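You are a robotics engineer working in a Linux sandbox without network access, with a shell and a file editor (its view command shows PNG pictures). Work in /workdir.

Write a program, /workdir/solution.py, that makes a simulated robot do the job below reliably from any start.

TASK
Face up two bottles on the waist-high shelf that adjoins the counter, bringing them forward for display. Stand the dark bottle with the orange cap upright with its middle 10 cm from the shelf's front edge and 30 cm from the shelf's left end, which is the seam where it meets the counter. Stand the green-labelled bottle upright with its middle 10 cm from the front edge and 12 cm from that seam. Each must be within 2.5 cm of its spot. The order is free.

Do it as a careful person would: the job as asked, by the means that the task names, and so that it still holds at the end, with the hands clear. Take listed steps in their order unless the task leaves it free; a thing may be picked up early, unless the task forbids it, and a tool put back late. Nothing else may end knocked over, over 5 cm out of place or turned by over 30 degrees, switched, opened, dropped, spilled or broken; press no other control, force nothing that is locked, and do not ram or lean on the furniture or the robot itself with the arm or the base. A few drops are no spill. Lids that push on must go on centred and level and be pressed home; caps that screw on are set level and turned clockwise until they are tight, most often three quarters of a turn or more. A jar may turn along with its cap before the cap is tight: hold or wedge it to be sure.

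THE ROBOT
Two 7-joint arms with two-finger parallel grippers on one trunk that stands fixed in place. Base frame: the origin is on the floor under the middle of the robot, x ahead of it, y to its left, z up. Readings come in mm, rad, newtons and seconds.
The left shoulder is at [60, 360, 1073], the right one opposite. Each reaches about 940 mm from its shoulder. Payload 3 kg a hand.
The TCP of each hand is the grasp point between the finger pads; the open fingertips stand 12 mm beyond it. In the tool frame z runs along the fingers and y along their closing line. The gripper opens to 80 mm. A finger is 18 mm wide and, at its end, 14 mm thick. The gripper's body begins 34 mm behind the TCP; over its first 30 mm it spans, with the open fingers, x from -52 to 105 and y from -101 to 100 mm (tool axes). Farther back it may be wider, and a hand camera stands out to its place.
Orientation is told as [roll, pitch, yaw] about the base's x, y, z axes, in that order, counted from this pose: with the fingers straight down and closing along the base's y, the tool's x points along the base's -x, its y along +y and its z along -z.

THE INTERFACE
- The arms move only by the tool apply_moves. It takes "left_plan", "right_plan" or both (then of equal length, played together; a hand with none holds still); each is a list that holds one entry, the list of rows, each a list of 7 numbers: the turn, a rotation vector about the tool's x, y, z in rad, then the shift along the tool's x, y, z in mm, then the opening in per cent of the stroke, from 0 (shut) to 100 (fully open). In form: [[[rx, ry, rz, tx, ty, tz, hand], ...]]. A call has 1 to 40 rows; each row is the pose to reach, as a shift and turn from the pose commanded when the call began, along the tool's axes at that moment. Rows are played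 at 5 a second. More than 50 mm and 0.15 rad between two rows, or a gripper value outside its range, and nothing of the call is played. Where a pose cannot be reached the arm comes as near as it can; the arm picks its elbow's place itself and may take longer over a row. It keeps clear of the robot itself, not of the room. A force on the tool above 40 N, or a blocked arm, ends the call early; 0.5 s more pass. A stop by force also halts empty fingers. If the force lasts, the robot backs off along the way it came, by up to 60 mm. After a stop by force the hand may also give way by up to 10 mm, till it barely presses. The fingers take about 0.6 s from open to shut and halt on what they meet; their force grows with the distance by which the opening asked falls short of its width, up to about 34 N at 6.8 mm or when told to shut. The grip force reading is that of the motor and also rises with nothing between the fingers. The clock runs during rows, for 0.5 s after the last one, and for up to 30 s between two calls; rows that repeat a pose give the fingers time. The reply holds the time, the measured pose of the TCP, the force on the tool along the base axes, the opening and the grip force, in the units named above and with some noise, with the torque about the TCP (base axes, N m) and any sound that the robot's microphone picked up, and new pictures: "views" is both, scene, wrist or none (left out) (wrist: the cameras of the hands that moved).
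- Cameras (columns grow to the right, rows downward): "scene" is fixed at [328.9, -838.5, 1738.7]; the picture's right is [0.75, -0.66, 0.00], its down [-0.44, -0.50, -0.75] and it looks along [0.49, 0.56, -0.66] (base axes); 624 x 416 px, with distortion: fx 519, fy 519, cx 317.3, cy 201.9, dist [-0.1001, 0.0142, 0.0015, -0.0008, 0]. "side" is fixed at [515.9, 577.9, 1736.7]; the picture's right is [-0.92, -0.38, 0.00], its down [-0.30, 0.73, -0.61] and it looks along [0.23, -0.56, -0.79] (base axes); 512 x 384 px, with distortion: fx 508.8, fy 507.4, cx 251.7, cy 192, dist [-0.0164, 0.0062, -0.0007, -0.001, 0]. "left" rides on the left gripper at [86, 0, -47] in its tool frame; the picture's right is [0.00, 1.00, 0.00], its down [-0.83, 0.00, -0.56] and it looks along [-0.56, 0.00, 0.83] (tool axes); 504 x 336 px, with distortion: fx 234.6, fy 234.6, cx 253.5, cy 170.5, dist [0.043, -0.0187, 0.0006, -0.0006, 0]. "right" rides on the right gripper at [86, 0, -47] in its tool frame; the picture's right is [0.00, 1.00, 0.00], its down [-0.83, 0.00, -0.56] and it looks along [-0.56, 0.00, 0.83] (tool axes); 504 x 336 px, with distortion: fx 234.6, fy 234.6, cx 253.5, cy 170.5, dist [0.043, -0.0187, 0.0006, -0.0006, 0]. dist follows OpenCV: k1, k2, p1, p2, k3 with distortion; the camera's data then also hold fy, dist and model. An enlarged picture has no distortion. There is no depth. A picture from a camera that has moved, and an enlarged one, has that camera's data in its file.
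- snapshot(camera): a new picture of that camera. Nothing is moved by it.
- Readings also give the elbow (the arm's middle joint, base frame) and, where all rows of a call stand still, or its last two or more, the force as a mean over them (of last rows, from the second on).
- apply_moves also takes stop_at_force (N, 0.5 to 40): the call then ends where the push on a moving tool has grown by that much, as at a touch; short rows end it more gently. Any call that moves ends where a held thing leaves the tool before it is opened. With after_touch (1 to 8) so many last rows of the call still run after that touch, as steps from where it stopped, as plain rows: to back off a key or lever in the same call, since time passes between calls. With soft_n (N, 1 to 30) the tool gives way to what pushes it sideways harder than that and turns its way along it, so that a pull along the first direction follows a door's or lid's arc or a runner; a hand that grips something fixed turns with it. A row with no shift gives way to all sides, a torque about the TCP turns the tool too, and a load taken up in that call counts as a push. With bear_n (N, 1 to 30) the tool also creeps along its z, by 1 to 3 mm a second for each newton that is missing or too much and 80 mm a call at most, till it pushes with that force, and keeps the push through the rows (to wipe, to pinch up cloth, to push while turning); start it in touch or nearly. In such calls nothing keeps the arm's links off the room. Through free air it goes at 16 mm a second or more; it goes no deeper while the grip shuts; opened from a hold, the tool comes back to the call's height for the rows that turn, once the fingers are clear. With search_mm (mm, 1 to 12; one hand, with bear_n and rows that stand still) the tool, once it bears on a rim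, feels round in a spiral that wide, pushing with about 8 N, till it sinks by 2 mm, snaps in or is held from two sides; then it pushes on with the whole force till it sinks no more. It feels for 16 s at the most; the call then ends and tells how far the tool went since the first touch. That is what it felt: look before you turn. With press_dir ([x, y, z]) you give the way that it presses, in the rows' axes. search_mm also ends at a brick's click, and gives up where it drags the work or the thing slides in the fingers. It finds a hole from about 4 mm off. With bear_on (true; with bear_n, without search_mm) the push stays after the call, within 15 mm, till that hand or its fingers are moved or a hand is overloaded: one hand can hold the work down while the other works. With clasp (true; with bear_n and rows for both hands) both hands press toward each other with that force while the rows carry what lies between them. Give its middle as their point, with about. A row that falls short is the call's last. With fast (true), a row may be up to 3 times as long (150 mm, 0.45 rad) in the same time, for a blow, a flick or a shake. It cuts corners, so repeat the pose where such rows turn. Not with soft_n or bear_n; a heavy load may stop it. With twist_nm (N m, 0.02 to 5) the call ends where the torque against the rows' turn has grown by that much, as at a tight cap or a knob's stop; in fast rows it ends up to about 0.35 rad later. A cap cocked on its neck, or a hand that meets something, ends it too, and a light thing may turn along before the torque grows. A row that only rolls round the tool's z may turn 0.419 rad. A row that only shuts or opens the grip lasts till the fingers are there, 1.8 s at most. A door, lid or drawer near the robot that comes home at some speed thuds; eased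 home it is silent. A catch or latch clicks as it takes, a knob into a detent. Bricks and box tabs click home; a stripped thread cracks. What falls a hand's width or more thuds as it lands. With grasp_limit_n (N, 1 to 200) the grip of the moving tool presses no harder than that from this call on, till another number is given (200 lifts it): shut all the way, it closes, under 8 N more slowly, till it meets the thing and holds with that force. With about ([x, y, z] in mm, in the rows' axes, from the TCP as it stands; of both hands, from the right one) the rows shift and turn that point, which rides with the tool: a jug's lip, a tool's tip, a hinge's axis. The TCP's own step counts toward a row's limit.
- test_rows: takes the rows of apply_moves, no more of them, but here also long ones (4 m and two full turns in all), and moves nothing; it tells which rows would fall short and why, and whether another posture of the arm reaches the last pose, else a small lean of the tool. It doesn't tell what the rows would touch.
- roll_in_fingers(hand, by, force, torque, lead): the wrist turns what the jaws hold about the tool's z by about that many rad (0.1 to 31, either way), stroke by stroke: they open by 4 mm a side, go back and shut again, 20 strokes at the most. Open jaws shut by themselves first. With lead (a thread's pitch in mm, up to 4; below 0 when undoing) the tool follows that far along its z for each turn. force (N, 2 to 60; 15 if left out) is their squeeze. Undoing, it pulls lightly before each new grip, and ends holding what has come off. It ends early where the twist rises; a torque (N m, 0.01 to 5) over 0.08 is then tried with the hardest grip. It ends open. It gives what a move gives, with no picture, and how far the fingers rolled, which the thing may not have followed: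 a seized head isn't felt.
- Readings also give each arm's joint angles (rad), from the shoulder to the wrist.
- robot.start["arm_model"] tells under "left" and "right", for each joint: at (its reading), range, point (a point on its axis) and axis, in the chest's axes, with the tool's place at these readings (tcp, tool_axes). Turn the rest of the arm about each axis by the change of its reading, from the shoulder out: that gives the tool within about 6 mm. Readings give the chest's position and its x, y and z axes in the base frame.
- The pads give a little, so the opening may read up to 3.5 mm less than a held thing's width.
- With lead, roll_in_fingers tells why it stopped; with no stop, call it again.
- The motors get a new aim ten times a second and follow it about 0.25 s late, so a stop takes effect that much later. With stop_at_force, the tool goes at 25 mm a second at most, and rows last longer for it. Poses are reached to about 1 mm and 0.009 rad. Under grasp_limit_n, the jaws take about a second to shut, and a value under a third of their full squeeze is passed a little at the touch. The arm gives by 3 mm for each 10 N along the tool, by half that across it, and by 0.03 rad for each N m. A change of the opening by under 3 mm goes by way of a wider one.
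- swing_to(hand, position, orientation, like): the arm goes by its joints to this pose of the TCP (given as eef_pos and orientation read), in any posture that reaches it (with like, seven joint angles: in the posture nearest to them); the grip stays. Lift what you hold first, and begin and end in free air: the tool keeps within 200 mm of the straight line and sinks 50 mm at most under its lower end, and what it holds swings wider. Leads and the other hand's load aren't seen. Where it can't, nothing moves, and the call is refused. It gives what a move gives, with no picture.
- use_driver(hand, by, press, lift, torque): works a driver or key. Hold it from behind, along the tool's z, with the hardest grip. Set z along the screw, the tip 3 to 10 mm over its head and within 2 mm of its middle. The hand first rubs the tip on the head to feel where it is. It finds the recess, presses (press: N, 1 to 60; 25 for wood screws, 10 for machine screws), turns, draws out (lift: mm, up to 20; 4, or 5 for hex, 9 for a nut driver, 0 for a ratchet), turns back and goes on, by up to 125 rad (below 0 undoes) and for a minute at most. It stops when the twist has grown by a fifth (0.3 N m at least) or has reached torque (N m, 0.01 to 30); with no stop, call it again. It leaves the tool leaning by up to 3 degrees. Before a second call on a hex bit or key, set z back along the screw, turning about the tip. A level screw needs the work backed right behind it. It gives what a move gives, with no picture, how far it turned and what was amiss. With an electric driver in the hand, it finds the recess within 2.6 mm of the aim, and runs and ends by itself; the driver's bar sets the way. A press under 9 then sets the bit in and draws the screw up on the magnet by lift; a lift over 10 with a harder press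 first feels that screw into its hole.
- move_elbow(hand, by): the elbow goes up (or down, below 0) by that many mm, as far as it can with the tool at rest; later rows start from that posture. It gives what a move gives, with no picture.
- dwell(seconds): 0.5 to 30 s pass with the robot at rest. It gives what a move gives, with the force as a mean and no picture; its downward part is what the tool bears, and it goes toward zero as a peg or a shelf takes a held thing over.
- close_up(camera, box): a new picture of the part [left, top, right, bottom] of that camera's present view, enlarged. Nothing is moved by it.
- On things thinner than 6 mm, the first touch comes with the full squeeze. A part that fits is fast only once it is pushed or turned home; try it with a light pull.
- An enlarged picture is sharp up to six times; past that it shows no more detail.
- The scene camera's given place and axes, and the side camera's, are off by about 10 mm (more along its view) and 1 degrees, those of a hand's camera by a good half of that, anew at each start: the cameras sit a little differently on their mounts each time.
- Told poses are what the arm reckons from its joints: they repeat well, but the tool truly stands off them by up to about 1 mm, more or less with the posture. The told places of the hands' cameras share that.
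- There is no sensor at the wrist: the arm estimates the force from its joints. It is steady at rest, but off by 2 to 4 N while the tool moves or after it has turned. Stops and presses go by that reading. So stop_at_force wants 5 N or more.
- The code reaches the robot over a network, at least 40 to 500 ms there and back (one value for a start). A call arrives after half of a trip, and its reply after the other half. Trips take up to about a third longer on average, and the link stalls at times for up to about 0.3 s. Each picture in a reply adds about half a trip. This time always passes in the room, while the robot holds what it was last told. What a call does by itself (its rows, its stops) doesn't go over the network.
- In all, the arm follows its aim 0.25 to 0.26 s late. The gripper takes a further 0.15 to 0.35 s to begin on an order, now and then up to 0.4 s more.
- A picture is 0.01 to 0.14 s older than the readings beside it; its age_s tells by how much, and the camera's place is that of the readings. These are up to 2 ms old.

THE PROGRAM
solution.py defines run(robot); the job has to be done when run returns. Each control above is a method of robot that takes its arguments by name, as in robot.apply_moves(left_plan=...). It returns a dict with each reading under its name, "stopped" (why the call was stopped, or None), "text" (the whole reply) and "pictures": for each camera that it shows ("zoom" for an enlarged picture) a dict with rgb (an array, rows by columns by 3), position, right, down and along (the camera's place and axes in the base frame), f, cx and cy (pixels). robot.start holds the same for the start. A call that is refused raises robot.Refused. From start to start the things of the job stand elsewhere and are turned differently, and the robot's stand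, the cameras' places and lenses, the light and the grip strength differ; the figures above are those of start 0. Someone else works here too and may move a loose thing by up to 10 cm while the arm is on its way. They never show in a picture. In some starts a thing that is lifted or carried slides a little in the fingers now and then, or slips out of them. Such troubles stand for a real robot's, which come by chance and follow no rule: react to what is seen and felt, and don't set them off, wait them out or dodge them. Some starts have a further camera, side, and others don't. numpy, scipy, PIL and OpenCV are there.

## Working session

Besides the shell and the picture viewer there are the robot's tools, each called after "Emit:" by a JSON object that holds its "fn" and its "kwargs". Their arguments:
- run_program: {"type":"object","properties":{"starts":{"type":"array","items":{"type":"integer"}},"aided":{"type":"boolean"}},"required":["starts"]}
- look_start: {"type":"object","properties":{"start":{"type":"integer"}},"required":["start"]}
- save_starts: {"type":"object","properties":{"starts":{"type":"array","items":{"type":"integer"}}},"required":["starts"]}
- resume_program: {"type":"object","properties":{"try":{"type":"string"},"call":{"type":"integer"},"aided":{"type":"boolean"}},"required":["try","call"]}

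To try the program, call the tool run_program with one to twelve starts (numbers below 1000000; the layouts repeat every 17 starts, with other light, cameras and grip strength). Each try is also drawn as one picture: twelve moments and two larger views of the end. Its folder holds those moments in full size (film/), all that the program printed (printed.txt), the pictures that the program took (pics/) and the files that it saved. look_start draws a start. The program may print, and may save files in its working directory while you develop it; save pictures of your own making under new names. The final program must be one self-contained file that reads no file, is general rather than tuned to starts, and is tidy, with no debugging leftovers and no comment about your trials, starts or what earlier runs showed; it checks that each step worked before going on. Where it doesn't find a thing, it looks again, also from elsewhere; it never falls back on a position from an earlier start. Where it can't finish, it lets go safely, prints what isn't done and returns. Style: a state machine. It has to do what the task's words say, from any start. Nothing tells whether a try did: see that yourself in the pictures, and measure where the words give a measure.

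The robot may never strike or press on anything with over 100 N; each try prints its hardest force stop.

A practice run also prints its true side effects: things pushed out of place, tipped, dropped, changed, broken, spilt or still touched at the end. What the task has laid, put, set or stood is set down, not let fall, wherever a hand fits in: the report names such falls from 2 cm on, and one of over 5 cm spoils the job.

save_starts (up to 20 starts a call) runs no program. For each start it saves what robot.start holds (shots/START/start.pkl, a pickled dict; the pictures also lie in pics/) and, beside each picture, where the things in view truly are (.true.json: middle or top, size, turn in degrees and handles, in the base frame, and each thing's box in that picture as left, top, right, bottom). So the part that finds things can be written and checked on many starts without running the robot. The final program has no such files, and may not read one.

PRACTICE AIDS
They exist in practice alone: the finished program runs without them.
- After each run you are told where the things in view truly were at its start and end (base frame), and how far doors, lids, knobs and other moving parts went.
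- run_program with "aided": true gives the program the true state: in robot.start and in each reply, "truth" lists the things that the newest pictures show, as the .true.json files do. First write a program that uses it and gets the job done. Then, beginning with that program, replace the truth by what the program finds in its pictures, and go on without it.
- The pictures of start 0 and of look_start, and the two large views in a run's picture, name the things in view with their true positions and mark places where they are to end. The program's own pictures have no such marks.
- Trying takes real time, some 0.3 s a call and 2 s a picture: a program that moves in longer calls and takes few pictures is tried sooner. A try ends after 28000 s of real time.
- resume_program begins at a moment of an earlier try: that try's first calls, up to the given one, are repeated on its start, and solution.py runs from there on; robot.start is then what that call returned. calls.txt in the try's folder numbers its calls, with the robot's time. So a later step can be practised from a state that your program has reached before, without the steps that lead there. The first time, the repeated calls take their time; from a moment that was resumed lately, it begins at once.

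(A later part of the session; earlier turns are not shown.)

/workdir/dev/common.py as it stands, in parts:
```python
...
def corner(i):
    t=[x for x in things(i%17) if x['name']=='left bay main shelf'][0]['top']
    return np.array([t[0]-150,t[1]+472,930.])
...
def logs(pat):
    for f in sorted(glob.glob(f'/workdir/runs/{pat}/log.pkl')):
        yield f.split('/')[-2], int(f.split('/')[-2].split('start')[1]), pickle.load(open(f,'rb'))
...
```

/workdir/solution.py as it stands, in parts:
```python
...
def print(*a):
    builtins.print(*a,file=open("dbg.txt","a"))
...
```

View /workdir/pics/t.png

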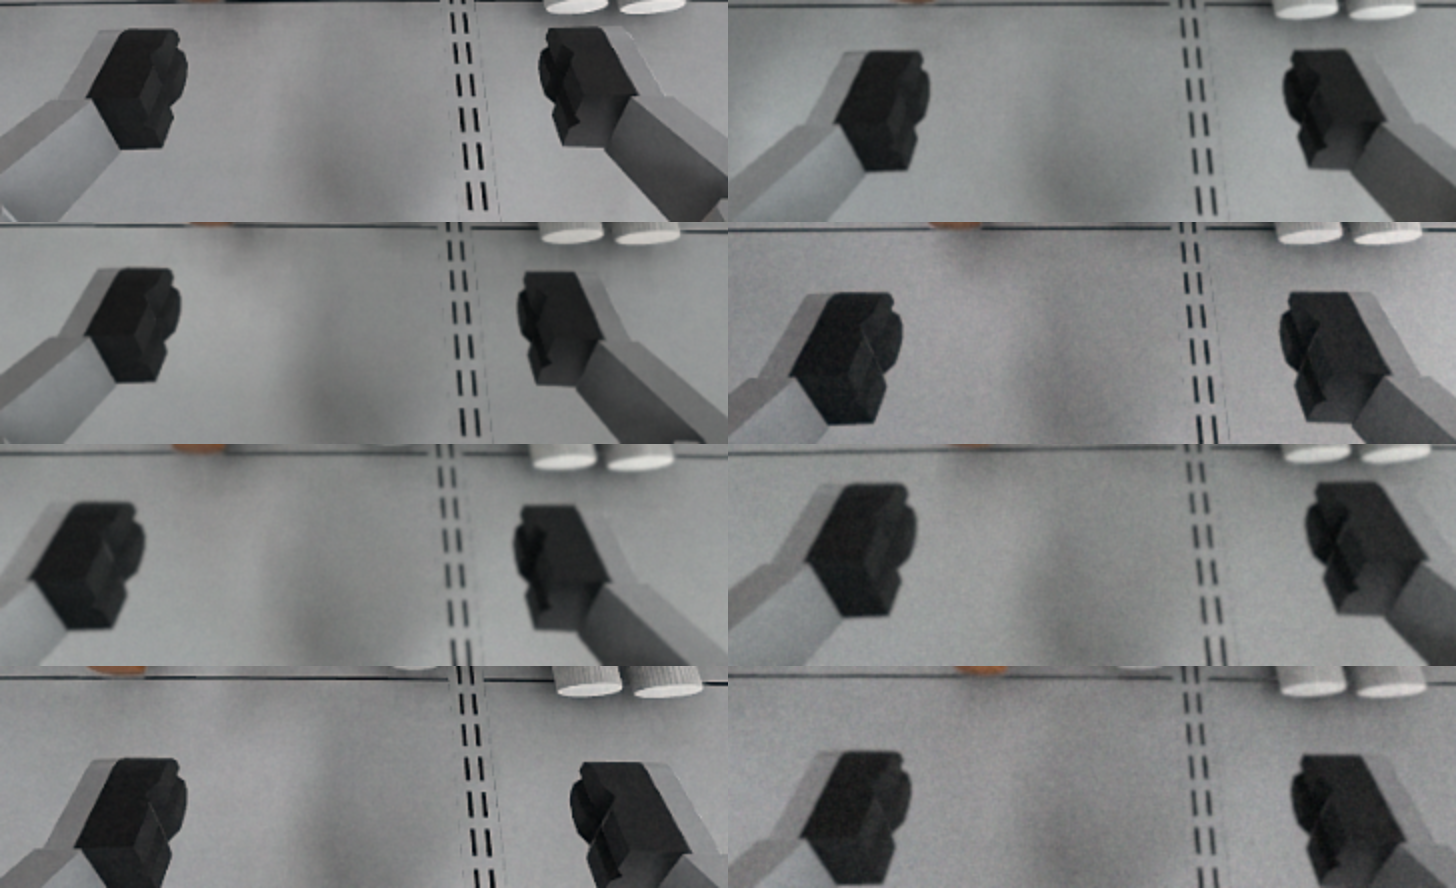

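```bash
cd /workdir/dev; cat > vision.py <<'E'
"""Bring two bottles forward on a shop shelf.

Lengths are in mm and in the robot's base frame unless a name says otherwise.
"""
from dataclasses import dataclass
from enum import Enum, auto
from itertools import product

import cv2
import numpy as np
from scipy.optimize import least_squares
from scipy.spatial.transform import Rotation

UP = np.array([0.0, 0.0, 1.0])
SHELF_HEIGHT = 930.0
SHELF_DEPTH = 300.0
BODY_RADIUS = 26.0
CAP_RADIUS = 20.5


@dataclass(frozen=True)
class Product:
    """A kind of bottle. It is known by one coloured band: its cap or its label."""
    name: str
    spot: tuple         # from the front edge, from the seam
    hues: tuple         # of the band, in degrees
    tint: tuple         # weights of red, green and blue that bring the band out
    band_radius: float
    band_heights: tuple
    cap_heights: tuple


PRODUCTS = (
    Product("dark bottle with the orange cap", (100.0, 300.0), (16, 32), (1, 0, -1),
            20.3, (88.0, 101.0), (88.0, 101.0)),
    Product("green-labelled bottle", (100.0, 120.0), (125, 175), (-1, 1, 0),
            26.0, (4.0, 60.0), (74.0, 92.0)),
)

# Points of an open finger's pad on its outline in the hand camera (tool frame).
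PAD_TIP = np.array([9.0, 46.0, 12.0])
PAD_BULGE = np.array([-6.0, 40.5, 6.0])


# ---------------------------------------------------------------- seeing

class View:
    """A white-balanced picture with its geometry, corrected for the camera's mount."""

    def __init__(self, picture, mount=(0.0, 0.0, 0.0, 0.0)):
        self.picture = picture
        self.lens = np.array([[picture["f"], 0, picture["cx"]],
                              [0, picture.get("fy", picture["f"]), picture["cy"]],
                              [0, 0, 1]], float)
        self.distortion = np.array(picture.get("dist", np.zeros(5)), float)
        rgb = np.asarray(picture["rgb"], np.float32)
        self.rgb = rgb / np.maximum(np.median(rgb.reshape(-1, 3), axis=0), 1)
        self.grey = self.rgb.mean(axis=2)
        self.hsv = cv2.cvtColor(cv2.GaussianBlur(self.rgb, (0, 0), 1.0), cv2.COLOR_RGB2HSV)
        self.remount(mount)

    def remount(self, mount):
        """Shift the camera along its own axes (mount[:3]) and roll it (mount[3])."""
        axes = np.array([self.picture[key] for key in ("right", "down", "along")], float)
        self.position = np.asarray(self.picture["position"]) + np.asarray(mount[:3]) @ axes
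        self.axes = Rotation.from_euler("z", mount[3]).as_matrix() @ axes

    def rays(self, pixels):
        pixels = np.asarray(pixels, float).reshape(-1, 1, 2)
        flat = cv2.undistortPoints(pixels, self.lens, self.distortion)[:, 0]
        return np.column_stack([flat, np.ones(len(flat))]) @ self.axes

    def pixels(self, points):
        """Where points show; those far outside the field of view come out off the picture."""
        local = (np.asarray(points) - self.position) @ self.axes.T
        x, y = np.moveaxis(np.clip(local[..., :2] / np.maximum(local[..., 2:], 1), -1.4, 1.4), -1, 0)
        k1, k2, p1, p2, k3 = self.distortion
        r2 = x * x + y * y
        gain = 1 + r2 * (k1 + r2 * (k2 + r2 * k3))
        bent = np.stack([x * gain + 2 * p1 * x * y + p2 * (r2 + 2 * x * x),
                         y * gain + 2 * p2 * x * y + p1 * (r2 + 2 * y * y)], axis=-1)
        return bent * self.lens.diagonal()[:2] + self.lens[:2, 2]

    def sample(self, image, points):
        """The image's values at a grid of points, NaN where it doesn't show them."""
        return cv2.remap(image.astype(np.float32), self.pixels(points).astype(np.float32), None,
                         cv2.INTER_LINEAR, borderValue=np.nan)

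    def coloured(self, hues=(0, 360), saturation=0.25):
        hue, strength, value = cv2.split(self.hsv)
        return (hue >= hues[0]) & (hue <= hues[1]) & (strength > saturation) & (strength * value > 0.07)


def morph(mask, operation, size):
    kernel = cv2.getStructuringElement(cv2.MORPH_ELLIPSE, (size, size))
    return cv2.morphologyEx(mask.astype(np.uint8), operation, kernel) > 0


def blobs(mask, least_area):
    """The mask's connected parts, the largest first."""
    count, labels, stats, _ = cv2.connectedComponentsWithStats(mask.astype(np.uint8))
    areas = stats[:, cv2.CC_STAT_AREA]
    return [labels == i for i in sorted(range(1, count), key=lambda i: -areas[i]) if areas[i] >= least_area]


def pad_marks(view, tip, side):
    """The pixels of a dark pad's tip edge and of its inner bulge, or None. tip: where it is expected."""
    rows, columns = np.indices(view.grey.shape)
    window = (abs(columns - tip[0]) < 70) & (rows > tip[1] - 45)
    dark = morph(view.grey < 0.58 * np.percentile(view.grey[window], 70), cv2.MORPH_OPEN, 9)
    pads = blobs(dark & window, 500)
    if not pads:
        return None
    top = rows[pads[0]].min()
    pad = pads[0] & (rows < top + 35)
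    edge = pad & (rows == top + 3)
    inward = np.where(pad, -side * columns, -np.inf)
    bulge = inward == inward.max()
    if not (15 < edge.sum() < 45 and 800 < pad.sum() < 1800):
        return None
    middle = int(columns[edge].mean())
    return np.array([[middle, pad[:, middle - 5:middle + 6].argmax(axis=0).mean() - 0.5],
                     [columns[bulge].mean(), rows[bulge].mean()]])


def find_mount(picture, position, axes):
    """How a hand camera is off its told place, from where it shows the open fingers; or None."""
    view = View(picture)
    points = np.array([[position + axes @ (mark * [1, side, 1]) for mark in (PAD_TIP, PAD_BULGE)]
                       for side in (-1, 1)])
    marks = [pad_marks(view, view.pixels(pad[0]), side) for pad, side in zip(points, (-1, 1))]
    if any(mark is None for mark in marks):
        return None

    def misses(mount):
        view.remount(mount)
        miss = view.pixels(points) - marks
        return np.concatenate([miss[:, 0, 1], miss[:, 1, 0]])

    mount = least_squares(misses, np.zeros(4), x_scale=[1, 1, 1, 0.01]).x
    return mount if np.linalg.norm(mount[:3]) < 30 and abs(mount[3]) < 0.05 else None


def band_outline(view, kind, blob):
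    """The outline of a coloured patch at half its colour's strength, in pixels."""
    tint = cv2.GaussianBlur(view.rgb @ np.float32(kind.tint), (0, 0), 0.6)
    tint = np.where(morph(blob, cv2.MORPH_DILATE, 7), tint / np.median(tint[blob]), 0)
    fine = cv2.resize(tint, None, fx=3, fy=3, interpolation=cv2.INTER_LINEAR) > 0.5
    contours, _ = cv2.findContours(fine.astype(np.uint8), cv2.RETR_EXTERNAL, cv2.CHAIN_APPROX_NONE)
    return (np.concatenate(contours)[::3, 0] - 1) / 3


def fit_bottle(view, kind, outline):
    """Fit an upright bottle to its band's outline. Gives its foot and the share of the band's rim found."""
    rays = view.rays(outline)
    bearings = np.arctan2(rays[:, 1], rays[:, 0])
    slopes = rays[:, 2] / np.hypot(rays[:, 0], rays[:, 1])
    radius, focal = kind.band_radius, view.lens[0, 0]
    low, high = np.array(kind.band_heights) + SHELF_HEIGHT - view.position[2]
    is_cap = kind.band_heights == kind.cap_heights

    def rim(distance, rise, off):
        """The slopes of the band's lower and upper edge at these angles off its middle."""
        chord = np.sqrt(np.maximum(radius ** 2 - (distance * np.sin(off)) ** 2, 0))
        near, far = distance * np.cos(off) - chord, distance * np.cos(off) + chord
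        return (low + rise) / near, (high + rise) / (far if is_cap and high + rise < 0 else near)

    def misses(guess):
        bearing, distance, rise = guess
        off, half = bearings - bearing, np.arcsin(radius / distance)
        bottom, top = rim(distance, rise, np.clip(off, -half, half))
        outside = focal * np.max([abs(off) - half, slopes - top, bottom - slopes], axis=0)
        return np.append(outside, np.full(len(outside) // 8, rise / (0.02 * distance)))

    distance = np.clip(radius / np.sin(max(np.ptp(bearings), 0.01) / 2), 50, 1400)
    rise = np.mean([slopes.min(), slopes.max()]) * distance - (low + high) / 2
    bearing, distance, rise = least_squares(
        misses, [np.mean([bearings.min(), bearings.max()]), distance, rise], loss="soft_l1", f_scale=0.5,
        x_scale=[0.01, 5, 2], bounds=([-4, 40, -np.inf], [4, 1500, np.inf])).x
    bearing, distance, rise = least_squares(
        misses, [bearing, distance, rise], loss="cauchy", f_scale=0.7,
        x_scale=[0.01, 5, 2], bounds=([-4, 40, -np.inf], [4, 1500, np.inf])).x

    off = np.linspace(-1, 1, 12) * np.arcsin(radius / distance)
    grid = np.stack(np.broadcast_arrays(bearing + off, np.linspace(*rim(distance, rise, off), 12)), axis=-1)
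    border = np.concatenate([grid[0], grid[-1], grid[:, 0], grid[:, -1]])
    gaps = focal * np.linalg.norm(border[:, None] - np.column_stack([bearings, slopes]), axis=2).min(axis=1)
    foot = np.append(view.position[:2] + distance * np.array([np.cos(bearing), np.sin(bearing)]),
                     SHELF_HEIGHT + rise)
    return foot, np.mean(gaps < 1.2 + 0.04 * focal * radius / distance)


def find_bottle(view, kind, debug=False):
    """The foot of that bottle, if the view shows it upright on or just over the shelf; else None."""
    mask = morph(morph(view.coloured(kind.hues), cv2.MORPH_OPEN, 3), cv2.MORPH_CLOSE, 7)
    fits = [fit_bottle(view, kind, band_outline(view, kind, blob)) for blob in blobs(mask, 50)[:8]]
    if debug: return fits
    fits = [(foot, share) for foot, share in fits if share > 0.7 and abs(foot[2] - SHELF_HEIGHT) < 25]
    return max(fits, key=lambda fit: fit[1])[0] if fits else None
E
cat > ev1.py <<'E'
from common import *
import vision as V, time
from scipy.spatial.transform import Rotation as Rot
R0=np.diag([-1.,1,-1])
def pose(r,h): return np.array(r[h+'_eef_pos']),Rot.from_euler('xyz',r[h+'_orientation']).as_matrix()@R0
np.set_printoptions(precision=1,suppress=True,linewidth=200)
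if __name__=='__main__':
  res={}
  for d,i,L in logs('00[45]*'):
    M={}
    for h in('left','right'):
        ms=[(t,V.find_mount(r['pictures'][h],*pose(r,h))) for t,r in L if h in r['pictures'] and r[h+'_grip_width']>79]
        g=np.array([m for t,m in ms if m is not None])
        if len(g): M[h]=np.median(g,0); print(d,h,len(g),len(ms),M[h]*[1,1,1,57],'maxdev',np.abs(g-M[h]).max(0)*[1,1,1,57],[t for t,m in ms if m is None])
    for t,r in L:
        if t not in('edge','survey','look120','look55','look3','close','carry','home'): continue
        for h,p in r['pictures'].items():
            v=V.View(p,M[h])
            for k,nm in zip(V.PRODUCTS,('lutein bottle','spirulina bottle')):
                T=[x for x in r['truth'] if x['name']==nm]
                if not T: continue
                T=np.array(T[0]['centre'][:2]+[T[0]['foot_top_z'][0]])
                if t[:3] in('loo','clo','car') and abs(T[1]-r[h+'_eef_pos'][1])>40: continue
                f=V.find_bottle(v,k,True)
                f.sort(key=lambda a:np.linalg.norm(a[0]-T))
                res.setdefault((t,nm),[]).append(np.r_[f[0][0]-T,f[0][1]*100,max([a[1]*100 for a in f[1:] if abs(a[0][2]-930)<25],default=0)] if f else np.full(5,np.nan))
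  for k,v in res.items(): v=np.array(v); print(k,len(v),'mean',np.nanmean(v,0),'sd',np.nanstd(v,0),'minshare',v[:,3].min().round(),'maxfalse',v[:,4].max().round())
E
time python3 ev1.py
```

```text
004_start0 left 8 10 [-2.3 -1.1 -7.5  0.7] maxdev [1.1 1.5 4.9 0.2] ['survey', 'home']
004_start0 right 1 1 [-6.6 -4.8 -5.4  0.2] maxdev [0. 0. 0. 0.] []
004_start1 left 4 6 [-1.  -2.2 -7.1  0. ] maxdev [4.1 2.8 8.6 0.4] ['survey', 'home']
004_start1 right 3 5 [-4.6 -0.6 -4.7  0.6] maxdev [0.8 0.3 1.2 0.2] ['look55', 'home']
004_start13 left 6 10 [ 1.5 -2.6  5.4  0.3] maxdev [0.4 0.8 0.6 0.1] ['survey', 'look55', 'home', 'home']
004_start5 left 6 10 [ 0.1 -5.   1.   0. ] maxdev [0.3 0.8 1.5 0.3] ['start', 'survey', 'home', 'home']
005_start10 left 5 8 [  1.8   0.5 -13.1  -0.3] maxdev [0.4 0.3 0.4 0.2] ['survey0', 'survey', 'home']
005_start10 right 4 6 [ -3.7   3.8 -18.4  -0.8] maxdev [1.3 1.4 6.2 0.3] ['rpark', 'home']
005_start2 left 5 8 [ -2.9  -4.3 -12.3  -0. ] maxdev [2.1 2.  5.7 0.2] ['start', 'survey0', 'home']
005_start2 right 4 6 [ 2.1 -0.9 -3.3 -0. ] maxdev [0.4 0.3 0.4 0.1] ['rpark', 'home']
005_start3 left 7 12 [  4.3  -5.8 -17.    0.5] maxdev [1.6 1.7 6.2 0. ] ['start', 'survey0', 'survey', 'home', 'home']
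005_start3 right 1 2 [ 0.1  1.2  1.7 -0.3] maxdev [0. 0. 0. 0.] ['rpark']
005_start4 left 9 12 [-0.1 -6.2 -5.9  0. ] maxdev [ 1.3  4.  10.9  0.1] ['survey0', 'home', 'home']
005_start4 right 2 2 [ 5.9  2.5 -6.2 -0.3] maxdev [0.2 0.3 0.1 0.1] []
005_start6 left 5 8 [ 8.3 -5.5 -9.3  0.7] maxdev [ 1.6  4.1 10.1  0.4] ['survey0', 'survey', 'look3']
005_start6 right 3 6 [ -0.6  -6.9 -13.2   0.3] maxdev [1.9 2.  6.3 0.5] ['start', 'rpark', 'home']
005_start7 left 9 12 [-3.3  0.7 -3.9 -0.3] maxdev [1.6 3.6 4.  1.9] ['survey0', 'survey', 'home']
005_start7 right 1 2 [-0.7 -3.  -2.1 -0.6] maxdev [0. 0. 0. 0.] ['rpark']
005_start8 left 6 8 [ -2.4 -10.9  -5.6   0.5] maxdev [0.2 0.4 0.6 0. ] ['start', 'survey0']
005_start8 right 4 6 [ 0.3 -5.9 -6.1  0.1] maxdev [0.4 0.6 1.2 0.2] ['start', 'rpark']
005_start9 left 6 12 [-2.  -9.7 -5.9  0.6] maxdev [4.9 1.2 7.2 2. ] ['start', 'survey0', 'home', 'look120', 'look3', 'home']
005_start9 right 1 2 [ -0.8  -6.1 -10.8  -0.5] maxdev [0. 0. 0. 0.] ['start']
('survey', 'lutein bottle') 12 mean [ 6.9 -3.  -4.7 95.5  5. ] sd [ 3.6  3.2  3.2 13.2 11.3] minshare 52.0 maxfalse 33.0
('survey', 'spirulina bottle') 12 mean [ 4.8  1.2 -4.8 91.7  0. ] sd [3.8 3.1 2.5 0.  0. ] minshare 92.0 maxfalse 0.0
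('look120', 'lutein bottle') 12 mean [ -2.6   0.7  -3.2 100.    0. ] sd [1.8 0.6 0.8 0.  0. ] minshare 100.0 maxfalse 0.0
('look55', 'lutein bottle') 12 mean [-4.9  0.1 -2.7 98.6  0. ] sd [1.  0.7 0.6 2.6 0. ] minshare 92.0 maxfalse 0.0
('look3', 'lutein bottle') 12 mean [-2.7  0.1 -2.  83.9  0. ] sd [ 2.   0.8  0.8 16.7  0. ] minshare 48.0 maxfalse 0.0
('close', 'lutein bottle') 12 mean [ 6.3  2.4  3.8 84.9  0. ] sd [21.8  4.7 16.5 18.7  0. ] minshare 38.0 maxfalse 0.0
('carry', 'lutein bottle') 12 mean [ 5.1  1.8  3.1 71.7  0. ] sd [19.7  4.3 14.  15.9  0. ] minshare 35.0 maxfalse 0.0
('home', 'lutein bottle') 24 mean [-19.5   0.3   0.3  91.3  12.2] sd [57.1 14.3  3.5 19.2 15.2] minshare 25.0 maxfalse 48.0
('home', 'spirulina bottle') 24 mean [ 7.4  1.9 -7.5 88.2  0. ] sd [4.3 8.5 3.2 5.1 0. ] minshare 71.0 maxfalse 0.0
('look120', 'spirulina bottle') 12 mean [-1.7 -0.2 -3.  93.7  0. ] sd [1.5 0.9 1.4 3.2 0. ] minshare 92.0 maxfalse 0.0
('look55', 'spirulina bottle') 12 mean [-3.3  0.  -3.1 97.   0. ] sd [1.2 0.3 0.7 2.5 0. ] minshare 92.0 maxfalse 0.0
('look3', 'spirulina bottle') 12 mean [-5.1 -0.  -2.2 97.6  0. ] sd [1.2 0.5 2.4 6.2 0. ] minshare 77.0 maxfalse 0.0
('close', 'spirulina bottle') 12 mean [-4.9  0.1 -2.8 98.1  0. ] sd [0.8 0.5 0.4 1.8 0. ] minshare 94.0 maxfalse 0.0
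('carry', 'spirulina bottle') 12 mean [-4.4  0.1 -2.6 94.8  0. ] sd [1.1 0.4 0.5 3.6 0. ] minshare 88.0 maxfalse 0.0
('edge', 'lutein bottle') 8 mean [  3.9  -3.9  -5.3 100.    0. ] sd [2.6 2.8 2.  0.  0. ] minshare 100.0 maxfalse 0.0
('edge', 'spirulina bottle') 8 mean [ 2.6  0.9 -5.5 91.1  0. ] sd [3.  2.  0.8 0.9 0. ] minshare 90.0 maxfalse 0.0
real	0m20.431s
user	0m20.542s
sys	0m0.735s
```

```bash
cd /workdir/dev; cat > bundle.py <<'E'
from ev1 import *
from scipy.optimize import least_squares
cams=[]
for d,i,L in logs('00[45]*'):
    if d=='005_start9': L=L[:14]
    for h in('left','right'):
        obs=[];pads=[]
        ms=[m for m in(V.find_mount(r['pictures'][h],*pose(r,h)) for t,r in L if h in r['pictures'] and t in('edge','look120','look55')) if m is not None]
        if not ms: continue
        M=np.median(ms,0)
        for t,r in L:
            if h not in r['pictures'] or t not in('edge','survey','look120','look55','look3','home'): continue
            p=r['pictures'][h]; v=V.View(p,M); P,R=pose(r,h)
            m=V.find_mount(p,P,R)
            if m is not None and np.abs(m-M).max()<0.8:
                v0=V.View(p); pads.append((v,P,R,np.array([V.pad_marks(v0,v0.pixels(P+R@(V.PAD_TIP*[1,s,1])),s) for s in(-1,1)])))
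            for j,(k,nm) in enumerate(zip(V.PRODUCTS,('lutein bottle','spirulina bottle'))):
                T=[x for x in r['truth'] if x['name']==nm]
                if not T: continue
                T=np.array(T[0]['centre'][:2]+[930])
                mask = V.morph(V.morph(v.coloured(k.hues), cv2.MORPH_OPEN, 3), cv2.MORPH_CLOSE, 7)
                for b in V.blobs(mask,50)[:4]:
                    o=V.band_outline(v,k,b); f,sh=V.fit_bottle(v,k,o)
                    if sh>.88 and np.linalg.norm(f-T)<25: obs.append((v,j,T,o[np.linspace(0,len(o)-1,40).astype(int)]))
        cams.append((d,h,M,obs,pads))
def rc(g,m,obs,pads):
    out=[m[3:]/0.02]
    def rem(v):
        v.remount([*m[:3],0]); v.axes=Rot.from_rotvec(m[3:]).as_matrix()@v.axes
    for v,P,R,mk in pads:
        rem(v); pts=np.array([[P+R@(q*[1,s,1]) for q in(g[6:9],g[9:12])] for s in(-1,1)])
        out.append(((v.pixels(pts)-mk)*[[.3,1],[1,.3]]).ravel())
    for v,j,T,o in obs:
        rem(v); ry=v.rays(o); be=np.arctan2(ry[:,1],ry[:,0]); sl=ry[:,2]/np.hypot(ry[:,0],ry[:,1])
        rad,lo,hi=g[3*j:3*j+3]; dv=T-v.position; D=np.hypot(*dv[:2]); half=np.arcsin(rad/D); off=be-np.arctan2(dv[1],dv[0]); oc=np.clip(off,-half,half)
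        ch=np.sqrt(np.maximum(rad**2-(D*np.sin(oc))**2,0)); n=D*np.cos(oc)-ch; fa=n+2*ch
        top=(hi+dv[2])/(fa if j==0 and hi+dv[2]<0 else n)
        out.append(234*np.max([abs(off)-half,sl-top,(lo+dv[2])/n-sl],0)-g[12+j])
    return np.concatenate(out)
g0=np.r_[20.3,88,101,26,4,60,V.PAD_TIP,V.PAD_BULGE,0,0]
def res(x):
    return np.concatenate([rc(x[:14],x[14+6*i:20+6*i],c[3],c[4]) for i,c in enumerate(cams)]+[(x[6:12]-g0[6:12])/6,[(x[1]+x[2]-188.8)*2]])
x0=np.r_[g0,np.concatenate([np.r_[c[2][:3],0,0,c[2][3]] for c in cams])]
S=np.zeros((len(res(x0)),len(x0)),bool); S[:,:14]=1; a=0
for i,c in enumerate(cams):
    n=len(rc(g0,x0[14:20],c[3],c[4])); S[a:a+n,14+6*i:20+6*i]=1; a+=n
from scipy.optimize._numdiff import approx_derivative
s=least_squares(res,x0,jac=lambda x:approx_derivative(res,x,method='2-point',abs_step=1e-5,sparsity=S).toarray(),loss='soft_l1',f_scale=.5,x_scale='jac',max_nfev=40)
np.set_printoptions(precision=2)
print(s.x[:14],np.median(abs(s.fun)))
m=s.x[14:].reshape(-1,6)*[1,1,1,57.3,57.3,57.3]; print(m.mean(0),m.std(0),abs(m).max(0))
E
time python3 bundle.py
```

```text
[ 20.21  88.09 100.93  25.48   4.72  59.81  -0.15  49.1   16.44 -11.25  42.29  14.11  -0.12  -0.23] 0.3624257086041108
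[-0.06  0.05 -2.07  0.13  0.17  0.21] [2.95 4.01 6.29 0.33 0.31 0.47] [ 6.3   7.39 14.88  0.65  0.76  1.1 ]
real	0m58.477s
user	0m57.974s
sys	0m1.734s
```

```bash
cd /workdir/dev; python3 - <<'E'
s=open('vision.py').read()
s=s.replace("20.3, (88.0, 101.0), (88.0","20.1, (88.0, 101.0), (88.0").replace("26.0, (4.0, 60.0)","25.3, (4.8, 59.7)").replace("[9.0, 46.0, 12.0]","[0.0, 49.0, 16.4]").replace("[-6.0, 40.5, 6.0]","[-11.2, 42.3, 14.1]")
s=s.replace("""        miss = view.pixels(points) - marks
        return np.concatenate([miss[:, 0, 1], miss[:, 1, 0]])

    mount = least_squares(misses, np.zeros(4), x_scale=[1, 1, 1, 0.01]).x
    return mount if np.linalg.norm(mount[:3]) < 30 and abs(mount[3]) < 0.05 else None""","""        return np.ravel((view.pixels(points) - marks) * [[0.2, 1], [1, 0.2]])

    fit = least_squares(misses, np.zeros(4), x_scale=[1, 1, 1, 0.01])
    return fit.x if abs(fit.fun).max() < 0.6 and np.linalg.norm(fit.x[:3]) < 35 else None""")
open('vision.py','w').write(s)
E
python3 ev1.py | grep -v -E "^00.*right|'close'|'carry'" | cut -c1-150; python3 - <<'E'
from ev1 import *
ims=[]
for d,i,L in logs('005*'):
    r=[r for t,r in L if t=='edge'][0]; M=V.find_mount(r['pictures']['left'],*pose(r,'left')); c=corner(i)
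    for want in('survey0','edge'):
        if i not in (2,3,6,9): continue
        r=[r for t,r in L if t==want][0]
        v=V.View(r['pictures']['left'],M)
        X,Y=np.meshgrid(np.arange(320,-130,-1.),np.arange(100,-350,-1.),indexing='ij')
        g=v.sample(v.grey,np.stack([X,Y,0*X],-1)+c)
        im=cv2.cvtColor(np.clip(np.nan_to_num(g)*160,0,255).astype(np.uint8),cv2.COLOR_GRAY2BGR)
        im[320,::12]=(0,0,255); im[::12,100]=(0,0,255); ims.append(im)
        print(i,want,(np.nanmedian(g[302:330,130:230],1)[::2]*100).round(), (np.nanmedian(g[200:300,94:107],0)[::2]*100).round())
grid(ims,4)
E
```

```text
004_start0 left 8 10 [-2.3  2.8 -2.1  0.7] maxdev [0.4 0.7 0.6 0.2] ['look3', 'home']
004_start1 left 3 6 [-1.1  1.9 -1.1  0.1] maxdev [0.3 0.3 0.7 0.1] ['start', 'survey', 'home']
004_start13 left 6 10 [ 1.6  1.4 11.2  0.3] maxdev [0.4 0.8 0.6 0.1] ['survey', 'look55', 'home', 'home']
004_start5 left 5 10 [ 0.1 -1.2  6.6  0. ] maxdev [0.3 0.8 0.5 0.2] ['start', 'survey', 'look3', 'home', 'home']
005_start10 left 5 8 [ 1.8  4.4 -8.1 -0.3] maxdev [0.4 0.3 0.4 0.1] ['survey0', 'survey', 'home']
005_start2 left 4 8 [-3.  -0.5 -7.3 -0.1] maxdev [0.3 0.2 0.6 0.1] ['start', 'survey0', 'look3', 'home']
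005_start3 left 5 12 [  4.8  -1.9 -12.2   0.5] maxdev [0.3 0.3 0.3 0.1] ['start', 'survey0', 'look3', 'home', 'look55', 'look3', 'home']
005_start4 left 6 12 [ 0.  -2.2 -0.5  0. ] maxdev [0.3 0.4 0.1 0.1] ['start', 'survey0', 'look3', 'home', 'look3', 'home']
005_start6 left 4 8 [ 8.7 -1.7 -3.9  0.7] maxdev [0.2 0.3 1.3 0.2] ['start', 'survey0', 'survey', 'look3']
005_start7 left 5 12 [-3.4  4.6  2.  -0.3] maxdev [0.1 0.4 0.3 0.1] ['survey0', 'survey', 'look55', 'look3', 'home', 'look3', 'home']
005_start8 left 6 8 [-2.4 -7.3 -0.2  0.5] maxdev [0.2 0.4 0.6 0. ] ['start', 'survey0']
005_start9 left 6 12 [-2.  -6.1 -0.6  0.6] maxdev [4.2 1.4 6.9 1.6] ['start', 'survey0', 'home', 'look120', 'look3', 'home']
('survey', 'lutein bottle') 12 mean [10.4 -2.1 -3.9 95.5  5.9] sd [ 3.2  3.   2.9 13.2 10.2] minshare 52.0 maxfalse 25.0
('survey', 'spirulina bottle') 12 mean [ 1.5  0.7 -1.3 91.7  0. ] sd [3.9 2.3 2.2 0.  0. ] minshare 92.0 maxfalse 0.0
('look120', 'lutein bottle') 12 mean [  1.9   0.7  -0.2 100.    0. ] sd [2.2 0.5 0.8 0.  0. ] minshare 100.0 maxfalse 0.0
('look55', 'lutein bottle') 12 mean [-0.1  0.1  0.2 98.6  0. ] sd [0.8 0.7 0.6 2.6 0. ] minshare 92.0 maxfalse 0.0
('look3', 'lutein bottle') 12 mean [ 1.7  0.1  0.3 83.5  0. ] sd [ 1.4  0.7  0.7 17.1  0. ] minshare 48.0 maxfalse 0.0
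('home', 'lutein bottle') 24 mean [-15.1   1.7   0.7  92.3  15.2] sd [56.2 14.1  3.6 17.  16.1] minshare 42.0 maxfalse 50.0
('home', 'spirulina bottle') 24 mean [ 4.8  1.4 -3.7 88.3  0. ] sd [4.3 4.4 2.8 5.  0. ] minshare 71.0 maxfalse 0.0
('look120', 'spirulina bottle') 12 mean [-0.1 -0.1  0.4 94.1  0. ] sd [1.6 0.8 1.4 3.2 0. ] minshare 92.0 maxfalse 0.0
('look55', 'spirulina bottle') 12 mean [-0.4  0.1 -0.1 97.   0. ] sd [1.2 0.3 0.6 2.5 0. ] minshare 92.0 maxfalse 0.0
('look3', 'spirulina bottle') 12 mean [-0.5 -0.1  0.  95.3  0. ] sd [ 1.6  0.5  0.8 13.7  0. ] minshare 50.0 maxfalse 0.0
('edge', 'lutein bottle') 8 mean [  7.9  -3.   -3.8 100.    0. ] sd [2.1 2.7 1.8 0.  0. ] minshare 100.0 maxfalse 0.0
('edge', 'spirulina bottle') 8 mean [ 0.8  0.2 -1.4 91.4  0. ] sd [3.2 1.9 0.7 0.7 0. ] minshare 90.0 maxfalse 0.0
2 survey0 [121. 111. 117. 134. 132. 102.  74.  46.  53.  96. 128. 120. 104.  97.] [133. 134. 133. 132. 119.  83.  93.]
2 edge [139. 100. 135. 138. 111.  59.  38.  38.  58. 135. 135. 104.  98.  96.] [132. 132. 132. 131. 128.  96.  59.]
3 survey0 [122. 142. 148. 124.  83.  58.  44.  53.  99. 146. 139. 117. 111. 110.] [125. 125. 125. 124.  99.  64. 108.]
3 edge [ 92. 131. 131. 128.  70.  38.  37.  37. 125. 129. 107. 101.  98.  94.] [119. 118. 118. 116.  88.  46. 112.]
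6 survey0 [114. 127. 133. 122.  94.  63.  48.  71. 108. 124. 118. 107. 102. 101.] [131. 132. 132. 132. 131. 124. 101.]
6 edge [ 99. 129. 138. 117.  63.  39.  36.  60. 130. 133. 112. 104. 102. 101.] [130. 130. 130. 128. 122.  91.  72.]
9 survey0 [123. 117. 131. 138. 130. 106.  75.  52.  66. 106. 130. 125. 112. 106.] [131. 132. 131. 124.  97.  89. 121.]
9 edge [139. 120. 137. 142. 138.  78.  44.  39.  44. 124. 141. 119. 108. 105.] [131. 130. 130. 128. 109.  64. 104.]
```

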